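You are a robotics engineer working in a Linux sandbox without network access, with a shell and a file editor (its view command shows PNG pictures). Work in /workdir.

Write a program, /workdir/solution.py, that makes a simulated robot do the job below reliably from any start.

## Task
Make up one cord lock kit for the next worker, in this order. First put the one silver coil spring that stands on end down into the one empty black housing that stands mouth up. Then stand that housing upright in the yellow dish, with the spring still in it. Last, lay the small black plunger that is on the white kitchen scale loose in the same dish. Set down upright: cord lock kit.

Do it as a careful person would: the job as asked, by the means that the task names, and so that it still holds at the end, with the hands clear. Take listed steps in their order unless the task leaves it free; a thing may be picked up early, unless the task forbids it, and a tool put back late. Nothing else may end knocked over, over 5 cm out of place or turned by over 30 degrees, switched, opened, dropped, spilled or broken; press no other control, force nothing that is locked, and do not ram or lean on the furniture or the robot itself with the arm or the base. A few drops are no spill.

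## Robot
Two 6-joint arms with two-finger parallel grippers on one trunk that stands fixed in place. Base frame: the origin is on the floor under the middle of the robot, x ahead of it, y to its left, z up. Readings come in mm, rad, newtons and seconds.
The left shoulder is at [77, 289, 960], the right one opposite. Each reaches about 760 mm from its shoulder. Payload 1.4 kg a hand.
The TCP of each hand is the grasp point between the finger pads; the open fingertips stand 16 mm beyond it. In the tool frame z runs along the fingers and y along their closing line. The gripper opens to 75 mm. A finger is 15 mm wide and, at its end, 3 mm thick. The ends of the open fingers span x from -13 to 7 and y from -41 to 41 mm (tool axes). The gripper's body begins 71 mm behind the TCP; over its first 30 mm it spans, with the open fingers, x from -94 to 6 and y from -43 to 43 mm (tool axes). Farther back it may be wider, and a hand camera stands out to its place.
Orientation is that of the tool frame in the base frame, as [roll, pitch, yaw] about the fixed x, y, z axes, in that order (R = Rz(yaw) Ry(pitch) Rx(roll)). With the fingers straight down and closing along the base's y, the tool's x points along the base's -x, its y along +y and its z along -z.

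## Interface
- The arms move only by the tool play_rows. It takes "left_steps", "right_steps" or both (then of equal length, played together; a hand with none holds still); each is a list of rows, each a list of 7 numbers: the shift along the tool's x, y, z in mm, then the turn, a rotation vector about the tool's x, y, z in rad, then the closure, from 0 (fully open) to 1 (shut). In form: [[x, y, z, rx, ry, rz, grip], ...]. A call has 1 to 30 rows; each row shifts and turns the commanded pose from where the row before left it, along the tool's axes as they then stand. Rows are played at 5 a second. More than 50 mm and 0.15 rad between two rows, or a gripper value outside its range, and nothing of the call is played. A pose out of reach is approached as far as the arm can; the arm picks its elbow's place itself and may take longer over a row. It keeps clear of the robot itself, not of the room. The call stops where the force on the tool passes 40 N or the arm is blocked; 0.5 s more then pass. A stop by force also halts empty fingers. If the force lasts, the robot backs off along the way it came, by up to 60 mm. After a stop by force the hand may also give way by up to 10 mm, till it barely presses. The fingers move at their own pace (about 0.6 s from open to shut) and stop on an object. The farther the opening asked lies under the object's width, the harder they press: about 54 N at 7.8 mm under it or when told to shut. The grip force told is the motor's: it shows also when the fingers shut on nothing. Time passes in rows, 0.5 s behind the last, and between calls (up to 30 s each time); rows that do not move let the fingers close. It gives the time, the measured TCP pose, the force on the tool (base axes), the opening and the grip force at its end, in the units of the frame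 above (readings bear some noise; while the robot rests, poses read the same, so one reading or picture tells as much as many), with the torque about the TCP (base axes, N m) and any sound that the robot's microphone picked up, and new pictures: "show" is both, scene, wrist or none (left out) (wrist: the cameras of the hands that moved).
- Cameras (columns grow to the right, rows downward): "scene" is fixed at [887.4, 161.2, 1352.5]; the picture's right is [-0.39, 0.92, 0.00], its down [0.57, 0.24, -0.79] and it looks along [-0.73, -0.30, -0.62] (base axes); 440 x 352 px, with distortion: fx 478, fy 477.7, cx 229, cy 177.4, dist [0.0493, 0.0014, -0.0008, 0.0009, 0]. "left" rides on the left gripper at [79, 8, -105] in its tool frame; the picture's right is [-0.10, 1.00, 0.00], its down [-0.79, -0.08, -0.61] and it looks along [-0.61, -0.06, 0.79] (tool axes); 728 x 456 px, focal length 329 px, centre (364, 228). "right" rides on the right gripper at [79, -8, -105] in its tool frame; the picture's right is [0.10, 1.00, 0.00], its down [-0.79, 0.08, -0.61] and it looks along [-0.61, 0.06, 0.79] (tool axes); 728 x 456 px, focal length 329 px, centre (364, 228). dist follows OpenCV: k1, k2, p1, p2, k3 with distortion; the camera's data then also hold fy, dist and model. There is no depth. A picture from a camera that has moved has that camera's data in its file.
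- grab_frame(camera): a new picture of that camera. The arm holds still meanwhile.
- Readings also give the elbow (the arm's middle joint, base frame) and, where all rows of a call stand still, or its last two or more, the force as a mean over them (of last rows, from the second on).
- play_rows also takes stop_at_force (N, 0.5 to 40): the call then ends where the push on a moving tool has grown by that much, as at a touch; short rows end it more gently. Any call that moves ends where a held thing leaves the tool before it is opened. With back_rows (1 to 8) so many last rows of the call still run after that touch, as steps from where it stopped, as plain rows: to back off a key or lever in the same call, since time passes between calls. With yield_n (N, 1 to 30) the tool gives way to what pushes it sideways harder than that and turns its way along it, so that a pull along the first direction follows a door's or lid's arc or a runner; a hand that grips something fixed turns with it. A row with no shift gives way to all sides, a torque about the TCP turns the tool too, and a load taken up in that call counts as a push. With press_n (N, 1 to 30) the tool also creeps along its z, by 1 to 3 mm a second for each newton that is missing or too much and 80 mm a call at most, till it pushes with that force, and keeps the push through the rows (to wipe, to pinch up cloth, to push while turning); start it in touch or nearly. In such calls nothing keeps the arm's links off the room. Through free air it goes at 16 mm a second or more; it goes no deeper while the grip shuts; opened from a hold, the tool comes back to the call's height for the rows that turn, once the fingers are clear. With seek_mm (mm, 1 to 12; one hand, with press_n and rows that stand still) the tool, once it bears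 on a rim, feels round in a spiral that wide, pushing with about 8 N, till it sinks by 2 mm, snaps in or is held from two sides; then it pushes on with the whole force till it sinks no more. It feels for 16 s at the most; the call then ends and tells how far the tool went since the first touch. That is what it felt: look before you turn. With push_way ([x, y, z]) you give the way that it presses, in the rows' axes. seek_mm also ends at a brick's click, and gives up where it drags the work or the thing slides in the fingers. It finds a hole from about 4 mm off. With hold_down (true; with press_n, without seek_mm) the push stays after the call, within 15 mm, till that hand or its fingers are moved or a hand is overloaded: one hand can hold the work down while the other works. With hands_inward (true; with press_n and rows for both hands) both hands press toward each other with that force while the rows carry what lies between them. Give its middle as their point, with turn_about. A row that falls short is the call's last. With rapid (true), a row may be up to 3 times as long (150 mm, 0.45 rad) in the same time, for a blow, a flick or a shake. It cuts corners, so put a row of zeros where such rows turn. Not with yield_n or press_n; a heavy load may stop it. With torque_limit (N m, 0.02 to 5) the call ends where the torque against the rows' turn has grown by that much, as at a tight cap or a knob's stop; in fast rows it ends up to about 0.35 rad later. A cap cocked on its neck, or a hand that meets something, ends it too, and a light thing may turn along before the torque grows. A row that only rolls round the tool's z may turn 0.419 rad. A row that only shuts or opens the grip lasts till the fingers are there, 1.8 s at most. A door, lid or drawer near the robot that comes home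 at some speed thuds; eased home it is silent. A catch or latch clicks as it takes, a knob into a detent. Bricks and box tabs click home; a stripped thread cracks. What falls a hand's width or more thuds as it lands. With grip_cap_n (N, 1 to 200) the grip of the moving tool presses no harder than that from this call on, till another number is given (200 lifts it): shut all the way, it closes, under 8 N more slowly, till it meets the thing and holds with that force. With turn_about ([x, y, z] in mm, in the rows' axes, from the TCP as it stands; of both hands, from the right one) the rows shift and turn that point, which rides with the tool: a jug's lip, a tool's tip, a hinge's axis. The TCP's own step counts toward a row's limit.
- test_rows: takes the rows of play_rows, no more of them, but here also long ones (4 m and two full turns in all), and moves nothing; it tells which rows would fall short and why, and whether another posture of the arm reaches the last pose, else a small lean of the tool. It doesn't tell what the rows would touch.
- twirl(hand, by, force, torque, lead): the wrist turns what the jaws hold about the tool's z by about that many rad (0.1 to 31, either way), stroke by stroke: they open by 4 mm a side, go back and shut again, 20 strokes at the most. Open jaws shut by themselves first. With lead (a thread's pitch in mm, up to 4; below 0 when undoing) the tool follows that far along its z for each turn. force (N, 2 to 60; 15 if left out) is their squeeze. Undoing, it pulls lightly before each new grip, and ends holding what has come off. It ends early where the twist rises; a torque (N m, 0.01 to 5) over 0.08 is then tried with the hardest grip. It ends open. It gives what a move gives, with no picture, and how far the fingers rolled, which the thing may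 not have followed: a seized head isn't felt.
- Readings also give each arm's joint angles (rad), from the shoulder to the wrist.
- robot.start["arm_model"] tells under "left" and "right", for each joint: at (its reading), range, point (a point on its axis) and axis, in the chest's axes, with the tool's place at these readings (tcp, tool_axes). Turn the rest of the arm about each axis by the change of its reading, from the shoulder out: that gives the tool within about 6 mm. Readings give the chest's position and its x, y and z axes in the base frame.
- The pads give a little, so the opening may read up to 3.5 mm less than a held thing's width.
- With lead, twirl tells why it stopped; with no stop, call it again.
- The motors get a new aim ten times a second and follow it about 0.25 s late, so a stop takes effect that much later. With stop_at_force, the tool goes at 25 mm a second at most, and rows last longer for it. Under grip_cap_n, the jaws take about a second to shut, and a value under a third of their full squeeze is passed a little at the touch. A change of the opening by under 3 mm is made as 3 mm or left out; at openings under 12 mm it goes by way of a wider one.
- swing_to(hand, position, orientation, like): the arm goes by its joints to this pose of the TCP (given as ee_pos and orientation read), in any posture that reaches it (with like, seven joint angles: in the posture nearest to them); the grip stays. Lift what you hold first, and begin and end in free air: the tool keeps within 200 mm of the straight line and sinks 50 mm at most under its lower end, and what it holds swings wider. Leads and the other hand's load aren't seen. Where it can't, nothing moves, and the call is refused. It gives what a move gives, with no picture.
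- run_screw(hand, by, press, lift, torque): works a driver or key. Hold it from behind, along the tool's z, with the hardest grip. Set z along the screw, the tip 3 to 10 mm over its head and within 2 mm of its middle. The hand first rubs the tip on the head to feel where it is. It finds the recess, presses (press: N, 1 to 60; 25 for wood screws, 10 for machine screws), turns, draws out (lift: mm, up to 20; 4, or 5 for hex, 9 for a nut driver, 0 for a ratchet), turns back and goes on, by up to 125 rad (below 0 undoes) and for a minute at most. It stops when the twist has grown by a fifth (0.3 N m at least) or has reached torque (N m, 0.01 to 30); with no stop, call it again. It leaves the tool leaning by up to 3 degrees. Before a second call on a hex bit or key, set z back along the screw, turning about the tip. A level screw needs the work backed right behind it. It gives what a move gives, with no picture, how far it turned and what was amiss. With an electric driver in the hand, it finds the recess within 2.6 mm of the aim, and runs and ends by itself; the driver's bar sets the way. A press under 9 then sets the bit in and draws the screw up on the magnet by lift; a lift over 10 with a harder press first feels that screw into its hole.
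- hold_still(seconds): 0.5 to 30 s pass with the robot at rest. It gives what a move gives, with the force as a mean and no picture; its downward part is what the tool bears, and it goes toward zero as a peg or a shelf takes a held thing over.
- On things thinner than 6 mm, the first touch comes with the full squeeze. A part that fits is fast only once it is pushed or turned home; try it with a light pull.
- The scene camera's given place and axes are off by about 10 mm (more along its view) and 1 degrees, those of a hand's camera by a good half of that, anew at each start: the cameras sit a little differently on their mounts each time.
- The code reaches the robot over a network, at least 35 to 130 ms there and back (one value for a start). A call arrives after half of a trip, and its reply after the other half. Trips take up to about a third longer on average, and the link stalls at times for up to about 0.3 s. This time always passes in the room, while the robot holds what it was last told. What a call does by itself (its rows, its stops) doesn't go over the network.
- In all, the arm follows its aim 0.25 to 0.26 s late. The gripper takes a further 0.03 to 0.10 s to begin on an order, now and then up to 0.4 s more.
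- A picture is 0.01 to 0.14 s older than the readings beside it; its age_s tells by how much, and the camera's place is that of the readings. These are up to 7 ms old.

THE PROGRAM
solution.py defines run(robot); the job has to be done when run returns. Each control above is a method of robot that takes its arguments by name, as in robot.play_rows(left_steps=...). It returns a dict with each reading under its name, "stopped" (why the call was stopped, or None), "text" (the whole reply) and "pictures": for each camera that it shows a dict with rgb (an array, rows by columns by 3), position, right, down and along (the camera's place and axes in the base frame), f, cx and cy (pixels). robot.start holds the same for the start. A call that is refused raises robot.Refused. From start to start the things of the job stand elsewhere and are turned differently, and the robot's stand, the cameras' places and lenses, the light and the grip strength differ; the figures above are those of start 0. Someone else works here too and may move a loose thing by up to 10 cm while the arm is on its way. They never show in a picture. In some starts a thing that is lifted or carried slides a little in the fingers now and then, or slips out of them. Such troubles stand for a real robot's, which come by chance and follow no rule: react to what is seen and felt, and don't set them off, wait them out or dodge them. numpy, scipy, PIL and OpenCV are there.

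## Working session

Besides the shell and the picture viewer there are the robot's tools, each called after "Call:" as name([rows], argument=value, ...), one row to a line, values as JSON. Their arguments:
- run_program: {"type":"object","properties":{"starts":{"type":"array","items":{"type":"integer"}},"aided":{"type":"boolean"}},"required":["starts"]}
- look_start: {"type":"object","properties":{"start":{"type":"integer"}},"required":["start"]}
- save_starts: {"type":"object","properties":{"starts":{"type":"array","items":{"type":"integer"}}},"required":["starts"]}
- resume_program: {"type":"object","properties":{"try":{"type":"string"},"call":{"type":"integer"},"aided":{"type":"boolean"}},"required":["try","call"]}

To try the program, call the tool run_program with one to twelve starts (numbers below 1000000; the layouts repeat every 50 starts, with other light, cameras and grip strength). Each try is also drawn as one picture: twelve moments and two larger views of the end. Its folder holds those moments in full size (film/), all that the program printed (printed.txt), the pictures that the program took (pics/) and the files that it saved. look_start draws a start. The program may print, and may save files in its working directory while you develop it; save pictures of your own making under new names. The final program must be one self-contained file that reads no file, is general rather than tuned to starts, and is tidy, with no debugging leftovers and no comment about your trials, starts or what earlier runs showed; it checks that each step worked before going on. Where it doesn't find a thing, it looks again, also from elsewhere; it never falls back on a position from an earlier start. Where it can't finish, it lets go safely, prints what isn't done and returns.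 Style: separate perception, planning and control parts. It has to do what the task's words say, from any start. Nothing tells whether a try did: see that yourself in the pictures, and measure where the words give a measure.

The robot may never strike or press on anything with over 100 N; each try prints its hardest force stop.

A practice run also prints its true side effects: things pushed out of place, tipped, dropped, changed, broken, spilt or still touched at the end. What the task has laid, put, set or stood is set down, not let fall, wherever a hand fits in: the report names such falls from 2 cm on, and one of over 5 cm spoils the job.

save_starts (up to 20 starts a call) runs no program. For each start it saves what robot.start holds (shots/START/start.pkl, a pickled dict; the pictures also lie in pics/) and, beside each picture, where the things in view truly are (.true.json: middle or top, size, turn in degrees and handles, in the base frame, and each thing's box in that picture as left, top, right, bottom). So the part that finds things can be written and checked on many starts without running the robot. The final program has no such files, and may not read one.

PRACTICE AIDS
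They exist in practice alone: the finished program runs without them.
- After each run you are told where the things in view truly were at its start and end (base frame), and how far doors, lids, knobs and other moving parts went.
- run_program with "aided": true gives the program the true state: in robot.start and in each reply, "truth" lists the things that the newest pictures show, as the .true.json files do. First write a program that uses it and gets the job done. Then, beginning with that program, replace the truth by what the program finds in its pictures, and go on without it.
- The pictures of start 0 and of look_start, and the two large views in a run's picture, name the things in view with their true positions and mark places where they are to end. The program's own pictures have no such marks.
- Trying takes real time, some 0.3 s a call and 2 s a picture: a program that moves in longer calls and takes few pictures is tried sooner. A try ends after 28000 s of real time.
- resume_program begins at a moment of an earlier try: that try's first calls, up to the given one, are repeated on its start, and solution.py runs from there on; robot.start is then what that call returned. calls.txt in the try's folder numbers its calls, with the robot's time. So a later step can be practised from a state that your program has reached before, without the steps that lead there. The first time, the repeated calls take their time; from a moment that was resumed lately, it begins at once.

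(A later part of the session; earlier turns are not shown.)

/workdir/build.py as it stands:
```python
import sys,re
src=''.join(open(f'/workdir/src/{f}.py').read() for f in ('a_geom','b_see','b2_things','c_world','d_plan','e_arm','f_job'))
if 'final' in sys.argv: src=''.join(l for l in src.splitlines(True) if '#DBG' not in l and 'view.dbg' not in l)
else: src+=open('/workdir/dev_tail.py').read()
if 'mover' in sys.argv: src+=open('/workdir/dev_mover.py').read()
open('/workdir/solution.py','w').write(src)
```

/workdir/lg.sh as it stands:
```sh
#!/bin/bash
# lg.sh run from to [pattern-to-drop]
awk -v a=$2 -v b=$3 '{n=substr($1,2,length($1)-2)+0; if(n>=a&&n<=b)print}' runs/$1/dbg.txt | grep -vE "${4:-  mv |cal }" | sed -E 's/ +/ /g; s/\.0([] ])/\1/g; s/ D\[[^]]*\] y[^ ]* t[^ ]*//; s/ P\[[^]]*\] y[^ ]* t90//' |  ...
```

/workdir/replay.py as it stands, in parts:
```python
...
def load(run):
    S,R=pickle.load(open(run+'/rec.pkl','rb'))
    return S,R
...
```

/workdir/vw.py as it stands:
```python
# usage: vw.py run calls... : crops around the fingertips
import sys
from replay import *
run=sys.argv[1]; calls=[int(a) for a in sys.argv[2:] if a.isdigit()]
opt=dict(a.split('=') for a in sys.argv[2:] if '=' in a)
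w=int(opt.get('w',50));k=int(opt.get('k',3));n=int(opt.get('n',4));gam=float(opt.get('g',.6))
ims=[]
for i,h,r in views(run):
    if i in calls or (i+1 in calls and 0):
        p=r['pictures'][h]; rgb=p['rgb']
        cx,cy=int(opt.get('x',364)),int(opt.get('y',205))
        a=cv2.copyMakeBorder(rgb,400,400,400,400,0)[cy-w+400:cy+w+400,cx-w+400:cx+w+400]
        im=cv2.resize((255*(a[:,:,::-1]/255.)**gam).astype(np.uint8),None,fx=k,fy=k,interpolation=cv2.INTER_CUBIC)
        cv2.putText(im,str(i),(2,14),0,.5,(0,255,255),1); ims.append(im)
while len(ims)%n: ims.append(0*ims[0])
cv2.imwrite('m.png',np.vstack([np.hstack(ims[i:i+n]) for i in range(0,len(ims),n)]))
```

Call:
run_program(starts=[43,44,45,46,47,48,49])

```text
start 43: the program ran to its end; ended at 658 s after 292 calls; force stops 0; side effects: none; picture: runs/047_start43/film.png
truly, at the start (base frame, mm): coil spring middle [371.0, -100.0, 758.0], turned 168.0 degrees; housing pocket top [560.0, -20.0, 752.0], turned 90.0 degrees; cord lock housing with spring middle [560.0, -20.0, 762.0], turned 90.0 degrees; yellow dish top [715.0, -36.0, 757.0], turned 2.0 degrees; cord lock plunger middle [546.0, 120.0, 771.0], turned 90.0 degrees; kitchen scale middle [580.0, 150.0, 759.0], turned 90.0 degrees; kitchen scale tare button middle [666.0, 205.0, 769.0], slid to -0.0 (shut 0.0, open 2.0)
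truly, at the end (base frame, mm): housing pocket top [677.0, -67.0, 759.0], turned 22.0 degrees; cord lock housing with spring middle [677.0, -67.0, 769.0], turned 22.0 degrees; yellow dish top [681.0, -48.0, 757.0], turned 6.0 degrees; cord lock plunger middle [666.0, -39.0, 760.0], turned 110.0 degrees; cord lock housing middle [615.0, 527.0, 756.0], turned 79.0 degrees; cord lock plunger middle [630.0, 509.0, 753.0], turned 169.0 degrees; cord lock housing middle [640.0, 490.0, 756.0], turned 119.0 degrees
truly, parts that move: kitchen scale tare button slides from 0 (shut) to 2 (open) mm: -0 at the start, -0 to -0 on the way, -0 at the end; cord lock button slides from 0 (shut) to 4 (open) mm: -0 at the start, -0 to -0 on the way, -0 at the end

start 44: the program ran to its end; ended at 384 s after 171 calls; force stops 0; side effects: none; picture: runs/047_start44/film.png
truly, at the start (base frame, mm): coil spring middle [417.0, -241.0, 758.0], turned -87.0 degrees; housing pocket top [405.0, -96.0, 752.0], turned 42.0 degrees; cord lock housing with spring middle [405.0, -96.0, 762.0], turned 42.0 degrees; yellow dish top [581.0, -163.0, 757.0], turned 13.0 degrees; cord lock plunger middle [416.0, -17.0, 771.0], turned 90.0 degrees; kitchen scale middle [450.0, 13.0, 759.0], turned 90.0 degrees; kitchen scale tare button middle [536.0, 68.0, 769.0], slid to -0.0 (shut 0.0, open 2.0); yellow parts dish middle [581.0, -163.0, 769.0], turned 13.0 degrees; hand brush middle [750.0, -277.0, 789.0], turned 180.0 degrees; green drinking bottle middle [650.0, 163.0, 849.0], turned 90.0 degrees
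truly, at the end (base frame, mm): coil spring middle [578.0, -181.0, 768.0], turned -59.0 degrees; housing pocket top [577.0, -181.0, 759.0], turned 15.0 degrees; cord lock housing with spring middle [577.0, -181.0, 769.0], turned 15.0 degrees; yellow dish top [581.0, -163.0, 757.0], turned 13.0 degrees; cord lock plunger middle [566.0, -146.0, 760.0], turned 108.0 degrees; yellow parts dish middle [581.0, -163.0, 769.0], turned 13.0 degrees
truly, parts that move: kitchen scale tare button slides from 0 (shut) to 2 (open) mm: -0 at the start, -0 to -0 on the way, -0 at the end

start 45: the program ran to its end; ended at 473 s after 205 calls; force stops 0; side effects: none; picture: runs/047_start45/film.png
truly, at the start (base frame, mm): coil spring middle [393.0, -4.0, 758.0], turned -134.0 degrees; housing pocket top [342.0, -13.0, 752.0], turned 72.0 degrees; cord lock housing with spring middle [342.0, -13.0, 762.0], turned 72.0 degrees; yellow dish top [485.0, -75.0, 757.0], turned -80.0 degrees; cord lock plunger middle [409.0, 120.0, 771.0], turned 90.0 degrees; kitchen scale middle [443.0, 150.0, 759.0], turned 90.0 degrees; yellow parts dish middle [485.0, -75.0, 769.0], turned -80.0 degrees; kitchen scale tare button middle [529.0, 205.0, 769.0], slid to -0.0 (shut 0.0, open 2.0); bottle cap middle [643.0, 300.0, 940.0], turned 90.0 degrees; green drinking bottle middle [643.0, 300.0, 849.0], turned 90.0 degrees; hand brush middle [743.0, -140.0, 789.0], turned 180.0 degrees
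truly, at the end (base frame, mm): coil spring middle [488.0, -91.0, 768.0], turned -147.0 degrees; housing pocket top [487.0, -92.0, 759.0], turned 29.0 degrees; cord lock housing with spring middle [487.0, -92.0, 769.0], turned 29.0 degrees; yellow dish top [485.0, -75.0, 757.0], turned -80.0 degrees; cord lock plunger middle [468.0, -65.0, 760.0], turned 99.0 degrees; kitchen scale middle [443.0, 150.0, 759.0], turned 90.0 degrees; kitchen scale tare button middle [529.0, 205.0, 769.0], slid to -0.0 (shut 0.0, open 2.0); green drinking bottle middle [643.0, 300.0, 849.0], turned 90.0 degrees; cord lock housing middle [615.0, 527.0, 756.0], turned 79.0 degrees; cord lock plunger middle [606.0, 555.0, 753.0], turned 119.0 degrees; yellow parts dish middle [485.0, -75.0, 769.0], turned -80.0 degrees; cord lock plunger middle [630.0, 509.0, 753.0], turned 169.0 degrees; cord lock housing middle [640.0, 490.0, 756.0], turned 119.0 degrees; cord lock plunger middle [624.0, 551.0, 759.0], turned -11.0 degrees; cord lock plunger middle [624.0, 551.0, 753.0], turned -74.0 degrees
truly, parts that move: kitchen scale tare button slides from 0 (shut) to 2 (open) mm: -0 at the start, -0 to -0 on the way, -0 at the end

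start 46: the program ran to its end; ended at 537 s after 237 calls; force stops 0; side effects: none; picture: runs/047_start46/film.png
truly, at the start (base frame, mm): coil spring middle [422.0, -74.0, 758.0], turned -91.0 degrees; housing pocket top [391.0, -134.0, 752.0], turned 59.0 degrees; cord lock housing with spring middle [391.0, -134.0, 762.0], turned 59.0 degrees; yellow dish top [602.0, 58.0, 757.0], turned -167.0 degrees; cord lock plunger middle [366.0, 110.0, 771.0], turned 90.0 degrees; kitchen scale middle [400.0, 140.0, 759.0], turned 90.0 degrees; kitchen scale tare button middle [486.0, 195.0, 769.0], slid to -0.0 (shut 0.0, open 2.0); yellow parts dish middle [602.0, 58.0, 769.0], turned -167.0 degrees; bottle cap middle [600.0, 290.0, 940.0], turned 90.0 degrees; hand brush middle [700.0, -150.0, 789.0], turned 180.0 degrees; green drinking bottle middle [600.0, 290.0, 849.0], turned 90.0 degrees
truly, at the end (base frame, mm): housing pocket top [599.0, 40.0, 759.0], turned 34.0 degrees; cord lock housing with spring middle [599.0, 40.0, 769.0], turned 34.0 degrees; yellow dish top [603.0, 59.0, 757.0], turned -167.0 degrees; cord lock plunger middle [578.0, 72.0, 760.0], turned 66.0 degrees; kitchen scale middle [400.0, 140.0, 759.0], turned 90.0 degrees; kitchen scale tare button middle [486.0, 195.0, 769.0], slid to -0.0 (shut 0.0, open 2.0); green drinking bottle middle [600.0, 290.0, 849.0], turned 90.0 degrees
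truly, parts that move: kitchen scale tare button slides from 0 (shut) to 2 (open) mm: -0 at the start, -0 to -0 on the way, -0 at the end

start 47: the program ran to its end; ended at 518 s after 222 calls; force stops 0; side effects: none; picture: runs/047_start47/film.png
truly, at the start (base frame, mm): coil spring middle [403.0, 58.0, 758.0], turned 8.0 degrees; housing pocket top [358.0, -106.0, 752.0], turned -130.0 degrees; cord lock housing with spring middle [358.0, -106.0, 762.0], turned -130.0 degrees; yellow dish top [621.0, 61.0, 757.0], turned 129.0 degrees; cord lock plunger middle [366.0, 180.0, 771.0], turned 90.0 degrees; kitchen scale middle [400.0, 210.0, 759.0], turned 90.0 degrees; kitchen scale tare button middle [486.0, 265.0, 769.0], slid to -0.0 (shut 0.0, open 2.0); hand brush middle [700.0, -80.0, 789.0], turned 180.0 degrees; bottle cap middle [600.0, 360.0, 940.0], turned 90.0 degrees; yellow parts dish middle [621.0, 61.0, 769.0], turned 129.0 degrees; green drinking bottle middle [600.0, 360.0, 849.0], turned 90.0 degrees
truly, at the end (base frame, mm): housing pocket top [605.0, 53.0, 759.0], turned 156.0 degrees; cord lock housing with spring middle [605.0, 53.0, 769.0], turned 156.0 degrees; yellow dish top [621.0, 61.0, 757.0], turned 129.0 degrees; cord lock plunger middle [611.0, 89.0, 760.0], turned 55.0 degrees; kitchen scale middle [400.0, 210.0, 759.0], turned 90.0 degrees; green drinking bottle middle [600.0, 360.0, 849.0], turned 90.0 degrees
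truly, parts that move: kitchen scale tare button slides from 0 (shut) to 2 (open) mm: -0 at the start, -0 to -0 on the way, -0 at the end

start 48: the program ran to its end; ended at 896 s after 391 calls; force stops 0; side effects: none; picture: runs/047_start48/film.png
truly, at the start (base frame, mm): coil spring middle [469.0, -61.0, 758.0], turned -159.0 degrees; housing pocket top [480.0, -19.0, 752.0], turned -7.0 degrees; cord lock housing with spring middle [480.0, -19.0, 762.0], turned -7.0 degrees; yellow dish top [782.0, -37.0, 757.0], turned -177.0 degrees; cord lock plunger middle [585.0, 120.0, 771.0], turned 90.0 degrees; kitchen scale middle [619.0, 150.0, 759.0], turned 90.0 degrees
truly, at the end (base frame, mm): coil spring middle [473.0, -57.0, 758.0], turned -154.0 degrees; housing pocket top [407.0, -41.0, 760.0], turned -142.0 degrees; cord lock housing with spring middle [415.0, -35.0, 760.0], turned -142.0 degrees; yellow dish top [782.0, -37.0, 757.0], turned -177.0 degrees; cord lock plunger middle [585.0, 120.0, 771.0], turned 90.0 degrees
truly, parts that move: kitchen scale tare button slides from 0 (shut) to 2 (open) mm: -0 at the start, -0 to -0 on the way, -0 at the end
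Not done: putting the spring into the housing, standing the housing in the dish, laying the plunger in the dish, because the housing is no longer in view

start 49: the program ran to its end; ended at 434 s after 194 calls; force stops 0; side effects: none; picture: runs/047_start49/film.png
truly, at the start (base frame, mm): coil spring middle [413.0, -70.0, 758.0], turned 100.0 degrees; housing pocket top [418.0, 107.0, 752.0], turned -104.0 degrees; cord lock housing with spring middle [418.0, 107.0, 762.0], turned -104.0 degrees; yellow dish top [566.0, 85.0, 757.0], turned 10.0 degrees; cord lock plunger middle [366.0, 229.0, 771.0], turned 90.0 degrees; kitchen scale middle [400.0, 259.0, 759.0], turned 90.0 degrees; kitchen scale tare button middle [486.0, 314.0, 769.0], slid to -0.0 (shut 0.0, open 2.0); bottle cap middle [600.0, 409.0, 940.0], turned 90.0 degrees; green drinking bottle middle [600.0, 409.0, 849.0], turned 90.0 degrees; yellow parts dish middle [566.0, 85.0, 769.0], turned 10.0 degrees
truly, at the end (base frame, mm): coil spring middle [553.0, 77.0, 768.0], turned 113.0 degrees; housing pocket top [552.0, 77.0, 759.0], turned -24.0 degrees; cord lock housing with spring middle [552.0, 77.0, 769.0], turned -24.0 degrees; yellow dish top [566.0, 85.0, 757.0], turned 10.0 degrees; cord lock plunger middle [566.0, 106.0, 760.0], turned 46.0 degrees; kitchen scale middle [400.0, 259.0, 759.0], turned 90.0 degrees; kitchen scale tare button middle [486.0, 314.0, 769.0], slid to -0.0 (shut 0.0, open 2.0); bottle cap middle [600.0, 409.0, 940.0], turned 90.0 degrees; green drinking bottle middle [600.0, 409.0, 849.0], turned 90.0 degrees
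truly, parts that move: kitchen scale tare button slides from 0 (shut) to 2 (open) mm: -0 at the start, -0 to -0 on the way, -0 at the end
```

```bash
cd /workdir; ls runs/046_start35/pics | tail -12; tail -12 runs/046_start35/calls.txt | cut -c1-150; cat runs/046_start35/pics/$(ls runs/046_start35/pics | grep json | tail -1)
```

```text
262_right.json
262_right.png
264_right.json
264_right.png
266_right.json
266_right.png
271_right.json
271_right.png
279_right.json
279_right.png
282_right.json
282_right.png
230 510.2 s grab_frame
231 511.5 s play_rows
232 518.0 s play_rows
233 520.0 s play_rows
234 521.2 s play_rows
235 523.4 s play_rows
236 525.0 s play_rows
237 529.0 s play_rows
238 529.0 s grab_frame
239 531.7 s play_rows
240 531.8 s grab_frame
241 535.9 s play_rows
{"position": [464.4, -237.3, 992.2], "right": [-0.6659, 0.7447, -0.0452], "down": [0.452, 0.4509, 0.7696], "along": [0.5935, 0.4921, -0.6368], "f": 328.6, "cx": 364.0, "cy": 228.0, "age_s": 0.031}
```

View /workdir/runs/047_start48/film.png

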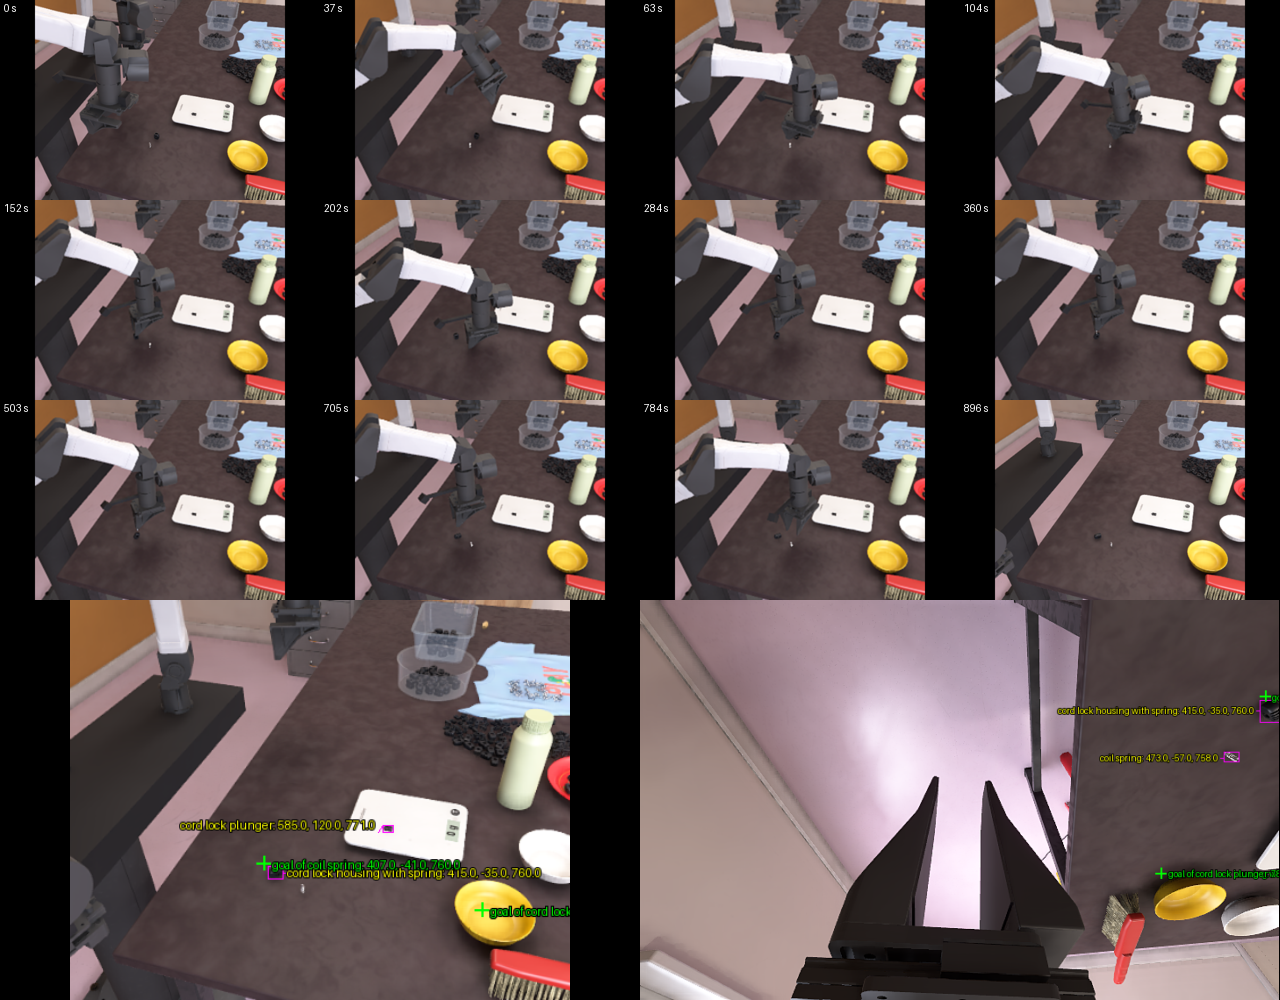

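```bash
cd /workdir; cp solution.py sol_047_final.py; cp -r src src_047; python build.py
```

```text
(no output)
```

Call:
run_program(starts=[48,98], aided=true)

```text
start 48: the program ran to its end; ended at 543 s after 278 calls; force stops 0; side effects: none; picture: runs/048_start48/film.png
truly, at the start (base frame, mm): coil spring middle [469.0, -61.0, 758.0], turned -159.0 degrees; housing pocket top [480.0, -19.0, 752.0], turned -7.0 degrees; cord lock housing with spring middle [480.0, -19.0, 762.0], turned -7.0 degrees; yellow dish top [782.0, -37.0, 757.0], turned -177.0 degrees; cord lock plunger middle [585.0, 120.0, 771.0], turned 90.0 degrees; kitchen scale middle [619.0, 150.0, 759.0], turned 90.0 degrees
truly, at the end (base frame, mm): coil spring middle [409.0, -40.0, 761.0], turned 179.0 degrees; housing pocket top [409.0, -40.0, 752.0], turned 38.0 degrees; cord lock housing with spring middle [409.0, -40.0, 762.0], turned 38.0 degrees; yellow dish top [750.0, -46.0, 757.0], turned -172.0 degrees; cord lock plunger middle [585.0, 120.0, 771.0], turned 90.0 degrees
truly, parts that move: kitchen scale tare button slides from 0 (shut) to 2 (open) mm: -0 at the start, -0 to -0 on the way, -0 at the end
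213 the dish is out of reach
222 the dish is out of reach
231 the dish is out of reach
240 the dish is out of reach
249 the dish is out of reach
258 the dish is out of reach
267 the dish is out of reach
276 the dish is out of reach
Not done: standing the housing in the dish, laying the plunger in the dish, because the dish is out of reach

start 98: the program ran to its end; ended at 894 s after 428 calls; force stops 0; side effects: none; picture: runs/048_start98/film.png
truly, at the start (base frame, mm): coil spring middle [469.0, -61.0, 758.0], turned -159.0 degrees; housing pocket top [480.0, -19.0, 752.0], turned -7.0 degrees; cord lock housing with spring middle [480.0, -19.0, 762.0], turned -7.0 degrees; yellow dish top [782.0, -37.0, 757.0], turned -177.0 degrees; cord lock plunger middle [585.0, 120.0, 771.0], turned 90.0 degrees; kitchen scale middle [619.0, 150.0, 759.0], turned 90.0 degrees; kitchen scale tare button middle [705.0, 205.0, 769.0], slid to -0.0 (shut 0.0, open 2.0)
truly, at the end (base frame, mm): coil spring middle [472.0, -58.0, 758.0], turned -167.0 degrees; housing pocket top [409.0, -44.0, 758.0], turned 39.0 degrees; cord lock housing with spring middle [416.0, -38.0, 760.0], turned 39.0 degrees; yellow dish top [782.0, -37.0, 757.0], turned -177.0 degrees; cord lock plunger middle [585.0, 120.0, 771.0], turned 90.0 degrees
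truly, parts that move: kitchen scale tare button slides from 0 (shut) to 2 (open) mm: -0 at the start, -0 to -0 on the way, -0 at the end
176 the spring did not go into the housing
244 the housing has been turned
287 the housing is no longer in view
303 the housing is no longer in view
319 the housing is no longer in view
353 the housing was not found
426 the housing was not found
Not done: putting the spring into the housing, standing the housing in the dish, laying the plunger in the dish, because the housing was not found
```

```bash
cd /workdir; ./lg.sh 048_start98 22 250 "  mv|cal " | cut -c1-150
```

```text
[23] see housing [-0 -0 0] 173 0.75 glint 0.76
[25] see housing [1 0.1 0] 172 0.73 glint 0.51
[27] see spring NOT FOUND 0
[29] see spring NOT FOUND 1.64
[31] see spring [ -4.6 -17.7 -0] 0 0.34
[33] see spring [-2.7 2 -0] 0 0.47
[35] see spring [ 2.9 -2.2 -0] 0 0.30
[37] TURN housing right 9.00 [398.2 -43.8 749.2]
[40] see housing [-2.8 -0.5 0] 172 0.76 glint 0.55
[42] see housing [0 1.1 0] 172 0.80 glint 0.39
[44] see housing [-0.7 1.1 0] 172 0.82 glint 0.26
[46] see housing [ 0.1 0.2 -0] 171 0.82 glint 0.24
[46] take housing miss [-1.1 -0.4 -0.7]
[46] truth S[469 -61 758] y-159 t0 H[480 -19 762] y-7 t0
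[47] gripped housing 11.50 9.90 [ 3.8 -0 25.3]
[52] set [1.7 1.1 1.4]
[53] set [2.1 0.7 1.2]
[53] set [2.1 0.7 1.2]
[54] truth S[469 -61 758] y-159 t0 H[411 -41 762] y38 t1
[56] truth S[469 -61 758] y-159 t0 H[411 -41 762] y38 t0
[60] see housing [-1.7 -2.8 0] 37 0.76 glint 0.56
[62] see housing [-1.6 2.9 0] 38 0.75 glint 0.69
[64] see housing [ 2.8 -1.7 0] 37 0.75 glint 0.48
[64] SPRING right [0 0.3]
[67] see housing [-2.6 2 -0] 38 0.79 glint 0.49
[70] see housing [ 0.6 -0.5 0] 38 0.85 glint 0.34
[73] feel housing 0.27 [0.5 1 4.5]
[74] see housing [-0.2 -0.3 -0] 37 0.62 glint 0.23
[74] felt 1.64 748.43 [-1.4 -0.9 0.6]
[79] see spring [-0.6 -1.4 0] 0 0.23
[81] see spring [-0.8 1.2 0] 0 0.34
[83] see spring [-0.3 0.3 0] 0 0.20
[85] feel spring -1.54 [ 0.5 -0.2 4.6]
[86] see spring [-0.4 -0.9 0] 0 0.17
[86] felt 0.34 748.24 [ 0.2 0.2 -1.3]
[88] see spring [0.4 0.3 0] 0 0.23
[88] take spring miss [-0.6 -0.1 -1.1]
[90] see spring [0.5 0.1 0] 0 0.20
[90] take spring miss [ 1.5 -1.5 4.4]
[92] see spring [-0.2 -0.3 0] 0 0.22
[92] take spring miss [ 0.1 -0.6 1.1]
[94] see spring [-0.7 0.5 -0] 0 0.19
[94] take spring miss [-2.8 1.3 -2]
[96] see spring [ 0.4 -0.4 -0] 0 0.23
[96] take spring miss [ 1.4 -1.2 2.4]
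[98] see spring [ 0.3 -0.5 0] 0 0.22
[98] take spring miss [ 0 -0.8 2.8]
[100] see spring [-0.2 0.8 0] 0 0.31
[100] take spring miss [-0.3 0.8 0.3]
[100] truth S[469 -61 758] y-159 t0 H[411 -41 762] y38 t0
[101] gripped spring 5.20 7.70 [ 0.8 0 25.2]
[103] truth S[469 -61 801] y-161 t1 H[411 -41 762] y38 t0
[105] see housing [0.1 1.6 0] 37 0.78 glint 0.46
[107] mouth (array([0.3, 0.3, 0]), 29)
[107] aim [ 0.8 0.4 11.8]
[107] truth S[413 -38 796] y-180 t0 H[411 -41 762] y38 t0
[109] mouth (array([-0.0, -1.5, 0]), 26)
[109] aim [ 2.3 -1 6.4]
[109] truth S[413 -38 790] y180 t0 H[411 -41 762] y38 t0
[111] mouth (array([ 0.0, -0.8, 0]), 20)
[111] aim [ 1.2 -0.4 5]
[111] truth S[413 -39 789] y180 t0 H[411 -41 762] y38 t0
[113] mouth (array([ 0.1, 0.4, -0]), 19)
[113] aim [1.1 0.1 4.7]
[113] truth S[413 -39 788] y180 t0 H[411 -41 762] y38 t0
[114] sink 4.50 False 5.18 3.69
[115] truth S[416 -37 781] y178 t2 H[412 -40 762] y38 t14
[118] see housing [-2.6 -2 0] 36 0.78 glint 0.43
[120] mouth (array([-0.5, 0.4, 0]), 28)
[120] aim [ 0.4 0.3 10.8]
[120] truth S[411 -41 793] y177 t0 H[408 -43 762] y38 t0
[122] mouth (array([ 0.0, -0.5, 0]), 24)
[122] aim [ 1.1 -0.5 6.8]
[122] truth S[411 -40 789] y177 t0 H[408 -43 762] y38 t0
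[124] mouth (array([-0.5, 0.1, -0]), 22)
[124] aim [ 1.4 -0.1 6.3]
[124] truth S[411 -40 788] y178 t0 H[408 -43 762] y38 t0
[125] sink 4.50 False 5.30 2.72
[126] truth S[414 -38 780] y178 t1 H[408 -43 763] y33 t27
[129] see housing [2 3.5 0] 30 0.50 glint 1.08
[131] mouth None
[131] aim [ 1.2 0.8 12.7]
[131] truth S[412 -38 796] y177 t1 H[408 -42 762] y32 t32
[133] mouth None
[133] aim [1.2 0 5]
[133] truth S[412 -38 788] y177 t1 H[408 -42 762] y32 t32
[135] mouth None
[135] aim [0.8 0.5 3.2]
[135] truth S[412 -39 787] y177 t1 H[408 -42 762] y32 t32
[137] mouth None
[137] aim [ 1.2 -0.4 6.6]
[137] truth S[411 -38 790] y177 t1 H[408 -42 762] y32 t32
[139] mouth None
[139] aim [1.7 0.6 5.8]
[139] truth S[412 -38 789] y178 t1 H[408 -42 762] y32 t32
[141] mouth None
[141] aim [1.2 0.3 6]
[141] truth S[412 -38 790] y177 t1 H[408 -42 762] y32 t32
[144] see housing [-0.5 -0.5 0] 40 0.53 glint 1.15
[146] mouth None
[146] aim [ 0.1 -0 10.9]
[146] truth S[411 -39 794] y176 t1 H[408 -42 762] y32 t32
[148] mouth None
[148] aim [ 0.5 -0.2 5.6]
[148] truth S[411 -38 789] y176 t1 H[408 -42 762] y32 t32
[151] see housing [0 0 0] 40 0.54 glint 1.34
[153] mouth None
[153] aim [ 0.5 -0 12]
[153] truth S[411 -38 796] y176 t1 H[408 -42 762] y32 t32
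[155] mouth None
[155] aim [ 0.3 -0.2 4.6]
[155] truth S[410 -39 788] y176 t0 H[408 -42 762] y32 t32
[158] see housing [ 0.4 -0.5 0] 40 0.52 glint 1.06
[160] mouth None
[160] aim [ 0.7 0.2 10.8]
[160] truth S[412 -39 794] y176 t1 H[408 -42 762] y32 t32
[162] mouth None
[162] aim [ 0.3 -0.3 5.5]
[162] truth S[411 -39 789] y176 t1 H[408 -42 762] y32 t32
[164] mouth None
[164] aim [0.8 0.8 5.3]
[164] truth S[412 -40 788] y177 t1 H[408 -42 762] y32 t32
[167] see housing [-0.2 -0 0] 42 0.57 glint 1.42
[169] mouth None
[169] aim [ 1.5 -0.2 13.7]
[169] truth S[412 -38 797] y176 t1 H[408 -42 762] y32 t32
[171] mouth None
[171] aim [0.5 0.1 4.3]
[171] truth S[411 -39 787] y176 t1 H[408 -42 762] y32 t32
[173] mouth None
[173] aim [ 0.7 -1.2 5]
[173] truth S[411 -38 788] y174 t0 H[408 -42 762] y32 t32
[175] mouth None
[175] aim [ 0.5 -0.6 4.5]
[175] truth S[411 -39 788] y175 t1 H[408 -42 762] y32 t32
[176] TROUBLE the spring did not go into the housing
[177] truth S[411 -38 793] y175 t0 H[408 -42 762] y32 t32
[182] set [-0.5 0.5 -1.8]
[183] set [ 1.5 1.8 -1.7]
[184] set [ 1.9 1.9 -2.2]
[184] set [ 1.9 1.9 -2.2]
[185] truth S[471 -59 759] y-166 t1 H[408 -42 762] y32 t32
[187] truth S[471 -59 758] y-166 t0 H[408 -42 762] y32 t32
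[191] see housing [-0.1 2.2 0] 32 0.53 glint 0.95
[193] see housing NOT FOUND 0.36
[195] see housing NOT FOUND 0.35
[197] see housing [-1.8 -1.1 0] 40 0.51 glint 1.33
[199] see spring [ 0.4 -1.6 0] 0 0.21
[201] see spring [-0.2 2.5 0] 0 0.30
[203] see spring [ 2.4 -1.5 -0] 0 0.30
[203] SPRING right [0 0.3]
[206] see spring [-2.7 1.5 0] 0 0.17
[209] see spring [ 0.8 -0.9 0] 0 0.19
[211] see spring [0.2 0.1 0] 0 0.20
[213] feel spring -0.33 [0.8 0.7 4.2]
[214] see spring [-0.1 -0.7 0] 0 0.25
[214] felt 0.23 747.90 [-0.5 0.4 -0]
[216] see spring [-0.3 1.3 0] 0 0.28
[216] take spring miss [ 1.4 -0 0.9]
[218] see spring [ 0 -0.7 0] 0 0.16
[218] take spring miss [-0.2 -0.1 0.1]
[218] truth S[471 -59 758] y-166 t0 H[408 -42 762] y32 t32
[219] gripped spring 5.40 6.90 [ 0.8 -0 25.4]
[221] truth S[472 -59 801] y-167 t0 H[408 -42 762] y32 t32
[223] see housing [-1.1 1.6 0] 38 0.51 glint 1.09
[225] mouth None
[225] aim [-0.9 0.2 9.5]
[225] truth S[408 -40 790] y176 t1 H[408 -42 762] y32 t32
[227] mouth None
[227] aim [ 2.7 -0.2 6]
[227] truth S[410 -38 787] y175 t0 H[408 -42 762] y32 t32
[229] mouth None
[229] aim [-0.7 0.3 4.1]
[229] truth S[408 -40 785] y175 t1 H[416 -38 760] y39 t79
[231] mouth None
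[231] aim [ 0.3 -0.3 5]
[231] truth S[409 -39 786] y175 t0 H[416 -38 760] y39 t79
[233] mouth None
[233] aim [0.8 0.1 4.9]
[233] truth S[409 -39 786] y175 t0 H[416 -38 760] y39 t79
[236] see housing NOT FOUND 0.40
[238] see housing [ 4.4 -6.7 0] 130 0.47 glint 2.33
[240] see housing NOT FOUND 0.39
[242] see housing NOT FOUND 0.37
[244] see housing [-1.4 1.9 0] 134 0.46 glint 2.60
[244] TROUBLE the housing has been turned
[245] truth S[419 -48 824] y173 t0 H[416 -38 760] y39 t79
[250] set [2.1 1.1 1]
```

```bash
cd /workdir; python vw.py runs/048_start98 74 86 100 103 107 111 113 115 118 120 124 126 w=40 k=4 n=4 g=0.5; ./lg.sh 048_start98 66 126 "see|truth|mouth|aim|take"
```

```text
[66] mv r 1 False lag [ 3 16.1 -0.4 1.2 0.8 -9.7] miss [0.3 0.1 0.6]
[69] mv r 6 True lag [-1.3 2.1 -3.1 0.8 -1.8 -4.2] miss [0.1 0.6 0.9]
[72] mv r 6 True lag [-2 -3.9 -1.6 -0.7 -1.1 -1.5] miss [-0.8 0.7 -1.4]
[73] mv r 7 False lag [ -1.8 26.9 2.5 -12.9 -0.8 -1.4] miss [ 0.4 -0 6.3]
[73] feel housing 0.27 [0.5 1 4.5]
[74] felt 1.64 748.43 [-1.4 -0.9 0.6]
[75] mv r 4 False lag [ -0.7 -12.6 -13.8 6.7 -1.9 -0.5] miss [-1 -0.2 -1]
[76] mv r 2 False lag [ 0 -17.7 -0.3 -4.1 -0.1 2.2] miss [-0 -0.3 0]
[77] mv r 3 False lag [-5.3 11.6 -5.6 0.2 -0.3 -3.7] miss [0.2 0.2 1]
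[78] mv r 1 False lag [-5.2 12.1 -8.3 1.5 0.7 -6] miss [-1.7 0.3 -2.7]
[80] mv r 4 True lag [-2.1 6 -6.8 -0.5 -1.8 2.5] miss [-0 0.4 2]
[82] mv r 4 True lag [-1.6 5.3 -9.6 5.7 -4.5 -1.9] miss [ 0.7 -0.2 0.4]
[84] mv r 3 True lag [-1.5 7.3 -8.5 -2 -2 -2.5] miss [-0.5 0.2 1.6]
[85] mv r 9 False lag [-2.2 29 -5.8 -6.2 -1.7 -1.6] miss [0.6 0.4 4.5]
[85] feel spring -1.54 [ 0.5 -0.2 4.6]
[86] felt 0.34 748.24 [ 0.2 0.2 -1.3]
[87] mv r 3 True lag [-2.1 7.9 -7.6 0.2 -5.3 -5.1] miss [0.6 0.1 1.6]
[89] mv r 1 True lag [ -3.3 -1.6 -13.3 5.1 -5.1 -4.5] miss [-1.8 0.5 -4.3]
[91] mv r 2 True lag [ -3.1 2.2 -11 1 -2.6 -0.8] miss [-0.8 0.7 -1.2]
[93] mv r 1 True lag [-2.7 -0.8 8.5 -4.9 -2.5 -2.4] miss [3.4 0.6 1.7]
[95] mv r 1 True lag [ -2.4 2.1 -14.4 3 -2.2 -0.3] miss [-1.7 0.1 -2.3]
[97] mv r 1 True lag [ -1.1 2.8 -16.8 9.9 1.2 -0.6] miss [-0.2 0.2 -2.5]
[99] mv r 1 True lag [ -3 3.8 -13.3 5.5 -3.6 1.9] miss [ 0.2 0.1 -0.7]
[101] gripped spring 5.20 7.70 [ 0.8 0 25.2]
[102] mv r 5 False lag [ -1.8 -23.9 1.5 -2.6 -2 0.8] miss [ 0.9 -0.2 -2.5]
[104] mv r 3 False lag [ 2.1 -16.6 -1 -2.7 -1.4 2.3] miss [-0.2 -0.7 -2.8]
[106] mv r 2 True lag [-1.1 -0.8 -2 -3.9 -3.2 -2.4] miss [ 0.7 -0.5 0.1]
[108] mv r 2 True lag [-1.7 0.6 -4.5 0.7 -2.7 -1.5] miss [ 1.2 -0.1 -0.1]
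[110] mv r 1 True lag [-0.7 -0.6 -6.6 3.4 0.3 -1.1] miss [ 0.9 0 -1.2]
[114] mv r 5 False lag [-1.3 14.1 5.9 5.2 0.9 -1.2] miss [4.7 0.3 0.8]
[114] sink 4.50 False 5.18 3.69
[116] mv r 6 False lag [ -1 -22.2 1.1 -5.3 -1.3 0.1] miss [ 0.6 -0.6 -1.4]
[117] mv r 1 False lag [ -3 -9.8 -16.8 14.8 -3.1 0.3] miss [ 1.8 0.8 -0.8]
[119] mv r 3 True lag [-1.7 -1.2 -8 1.7 -2.1 1.1] miss [-0.1 -0.1 -1.4]
[121] mv r 2 True lag [-1.1 -0.4 -1.7 -2.8 -0.1 0.4] miss [1 0.1 0.6]
[125] mv r 6 False lag [-2.1 15.2 7.7 2.7 -0.4 -2.1] miss [ 4.8 -0 1.8]
[125] sink 4.50 False 5.30 2.72
```

View /workdir/m.png

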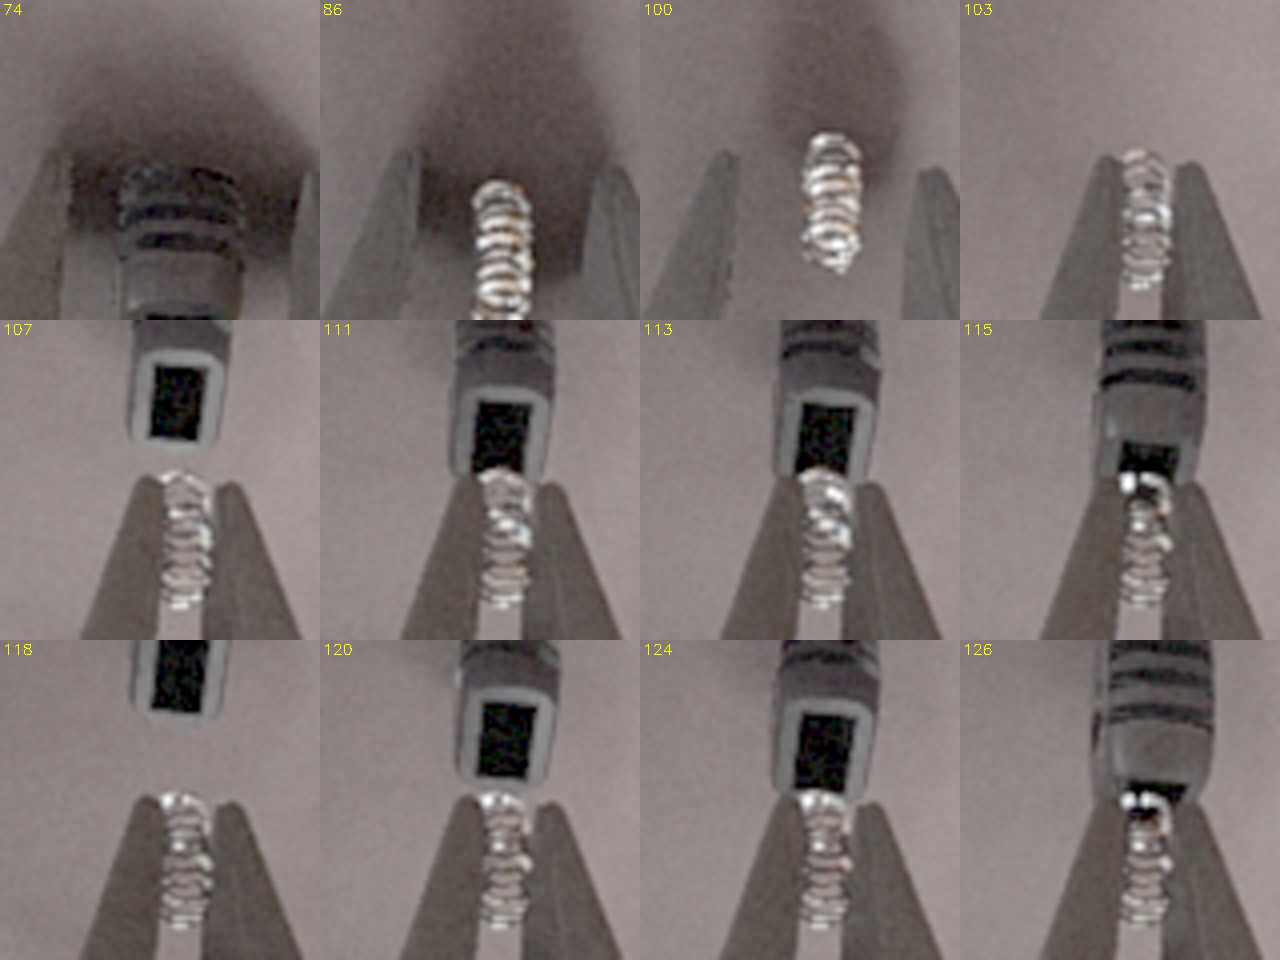

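```bash
cd /workdir; cat > t88.py <<'E'
from replay import *
import glob
from scipy.spatial.transform import Rotation as Ro
np.set_printoptions(precision=1,suppress=True,floatmode='fixed')
for rn in sorted(sum((glob.glob('runs/%s*'%a) for a in sys.argv[1:]),[])):
    try: S,R=load(rn)
    except Exception: continue
    last=None;out=[]
    for i,(n,kw,c) in enumerate(R):
        if n!='play_rows': continue
        h='left' if 'left_steps' in kw else 'right'
        if 'grip_cap_n' in kw and c[h+'_width']>3:
            Rm=Ro.from_euler('xyz',last[h+'_orientation']).as_matrix()
            d=Rm.T@(np.array(c[h+'_ee_pos'])-last[h+'_ee_pos'])
            out.append('%d:w%.0f%s'%(i+1,c[h+'_width'],d))
        last=c
    print(rn[5:],*out)
E
python t88.py 048 045 042 041 040
```

```text
040_start209 42:w12[-0.0 -0.4  0.1] 89:w5[ 0.8  0.1 -0.1] 202:w11[-0.0 -0.4  0.0] 270:w9[0.4 0.2 0.9]
040_start210 74:w11[ 0.2  0.6 -1.1] 123:w5[ 0.2  0.1 -0.0] 189:w12[-0.5  0.2 -0.3] 239:w9[-2.0  1.2 -0.7]
040_start214 42:w11[-0.4  0.1 -0.1] 85:w5[-0.5  0.8  0.1]
040_start216 50:w11[1.3 0.7 0.7] 99:w6[0.9 0.6 0.7] 185:w11[ 0.0  0.1 -0.0] 255:w17[ 0.2 -0.1  0.0]
040_start217 41:w12[-0.4 -0.3 -0.3] 90:w5[ 0.2 -1.1 -0.6] 207:w12[-0.0 -0.4  0.3] 249:w10[ 0.1 -0.3  0.0]
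040_start222 52:w12[-0.1 -0.4 -0.1] 95:w5[-0.4  0.0 -0.4] 163:w11[0.0 0.2 0.0] 229:w9[ 1.8 -0.5  1.4]
040_start227 47:w11[0.0 0.0 0.0] 94:w6[ 1.0  0.5 -0.4] 166:w11[ 1.0  0.0 -0.4] 236:w17[-0.1  0.2  0.1]
040_start228 47:w12[-0.5 -0.4 -0.7] 98:w5[ 0.8  0.5 -0.5] 162:w11[-0.1  0.2  0.0] 235:w9[-1.1 -0.4 -0.7]
041_start201 43:w11[ 0.3  0.4 -0.0] 88:w5[ 1.2 -0.2 -0.1] 148:w11[1.4 0.1 0.8] 217:w9[ 0.1  0.1 -0.0]
041_start206 49:w12[ 0.5 -1.2  0.8] 100:w6[-1.4  0.2 -1.4] 156:w11[ 0.1 -0.2 -0.1] 202:w10[ 0.0 -0.4  0.3]
041_start214 42:w11[-1.0  0.2 -1.0] 89:w5[-0.5  0.3  0.0] 183:w11[-0.1 -0.1 -0.0] 249:w17[ 0.0 -0.3 -0.0]
041_start232 47:w11[ 0.1 -0.2 -0.0] 90:w6[ 0.7 -0.4  0.7] 162:w11[ 0.6 -0.3 -0.3] 203:w9[ 0.0 -0.1 -0.2]
041_start259 42:w11[ 0.4  0.0 -0.3] 85:w5[ 0.3 -0.1  0.0] 164:w11[ 0.1  0.5 -0.1] 235:w8[ 1.6 -0.7  0.6]
041_start264 41:w11[1.4 0.4 1.7] 87:w5[-0.2  0.4 -0.5] 165:w11[ 0.2  0.0 -0.1] 236:w17[-0.9 -0.4 -0.4]
041_start266 44:w12[1.1 0.7 1.4] 93:w5[ 0.6 -0.1  0.0] 178:w11[-0.8  0.2  0.2] 240:w9[-0.8 -0.6 -1.3]
041_start277 49:w11[ 0.0  0.2 -0.1] 94:w5[ 1.3 -0.2 -0.7] 158:w11[ 1.6  0.3 -0.5] 227:w16[ 0.2  0.3 -0.7]
042_start260 73:w12[ 0.1  0.3 -0.1] 123:w6[ 1.5  0.3 -0.4] 181:w11[0.9 0.0 0.0] 231:w10[-0.2 -0.3  0.2]
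042_start264 41:w11[-0.2  0.5 -0.6] 86:w5[0.2 0.9 0.2] 222:w11[ 0.7  0.7 -0.1] 282:w9[1.9 0.6 1.4] 330:w9[-2.4  0.2 -0.9]
042_start272 50:w12[0.1 0.4 0.0] 97:w5[-0.8 -1.1 -1.4] 170:w11[-0.1  0.0 -0.1] 236:w10[-0.0 -0.3  0.1]
042_start278 42:w12[0.1 0.4 0.1] 85:w6[-0.1 -0.2 -0.6] 139:w11[ 0.1  0.3 -0.0] 205:w8[-1.5  0.7 -0.7]
042_start281 47:w12[-0.2 -1.4 -0.8] 92:w5[ 0.3  0.3 -0.3] 180:w11[-0.1 -0.1 -0.0] 226:w9[0.1 0.0 0.7]
042_start309 39:w11[ 1.2 -0.7 -0.3] 82:w5[ 0.6 -0.1 -0.2] 184:w11[ 0.2  0.1 -0.1] 284:w9[-1.9 -0.1 -0.6]
042_start316 42:w12[ 0.6 -0.9  1.1] 89:w5[-0.7  0.1  0.8] 173:w12[-0.1  0.1 -0.0] 238:w9[ 0.1 -0.1  0.1]
042_start327 44:w11[-0.3 -0.1 -0.3] 88:w5[ 0.3 -0.2  0.1] 149:w11[-0.0  0.1 -0.1] 211:w10[ 0.0 -0.1  0.0] 258:w9[-0.1 -0.1 -0.0]
045_start354 45:w12[-0.0  0.1  0.1] 90:w6[-0.0 -0.1  0.1] 180:w11[ 0.0 -0.5  0.1] 221:w10[0.0 0.0 0.0]
045_start356 45:w11[0.3 0.1 0.0] 90:w5[-1.3  0.2 -0.2] 152:w11[-0.6 -0.2 -0.1] 194:w10[0.1 0.1 0.1]
045_start357 40:w12[ 0.2 -0.1 -0.1] 85:w5[0.2 0.5 0.1] 177:w11[-0.3  0.3 -0.2] 217:w10[-0.0  0.1 -0.1]
045_start361 49:w11[-1.7  0.5 -2.0] 92:w6[ 0.2 -0.2 -0.0] 148:w12[ 0.4  0.0 -0.3] 189:w9[0.5 0.1 0.1]
045_start363 55:w5[0.8 0.5 0.4] 121:w11[ 0.3  0.4 -0.0] 165:w10[ 0.5 -0.8  0.1]
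045_start367 42:w12[0.4 0.1 0.1] 91:w5[ 0.3 -0.5  0.5] 250:w12[ 0.4  0.1 -0.2] 291:w10[-0.0 -0.3 -0.1]
045_start375 45:w11[ 0.2 -0.2  0.1] 92:w6[ 0.7 -0.5  0.5] 154:w11[0.0 0.0 0.0] 198:w9[ 0.4 -0.4 -0.2]
045_start381 45:w12[-0.1 -1.5 -0.6] 98:w5[-0.1 -0.0 -0.1] 179:w11[-0.1 -0.0 -0.1] 229:w10[0.2 0.1 0.3]
048_start48 52:w11[-0.3 -0.1 -0.0] 100:w5[-0.1 -0.2 -0.9]
048_start98 47:w12[ 0.3 -0.0  0.0] 101:w5[1.4 0.5 1.0] 219:w5[-2.1 -0.7 -2.1]
```

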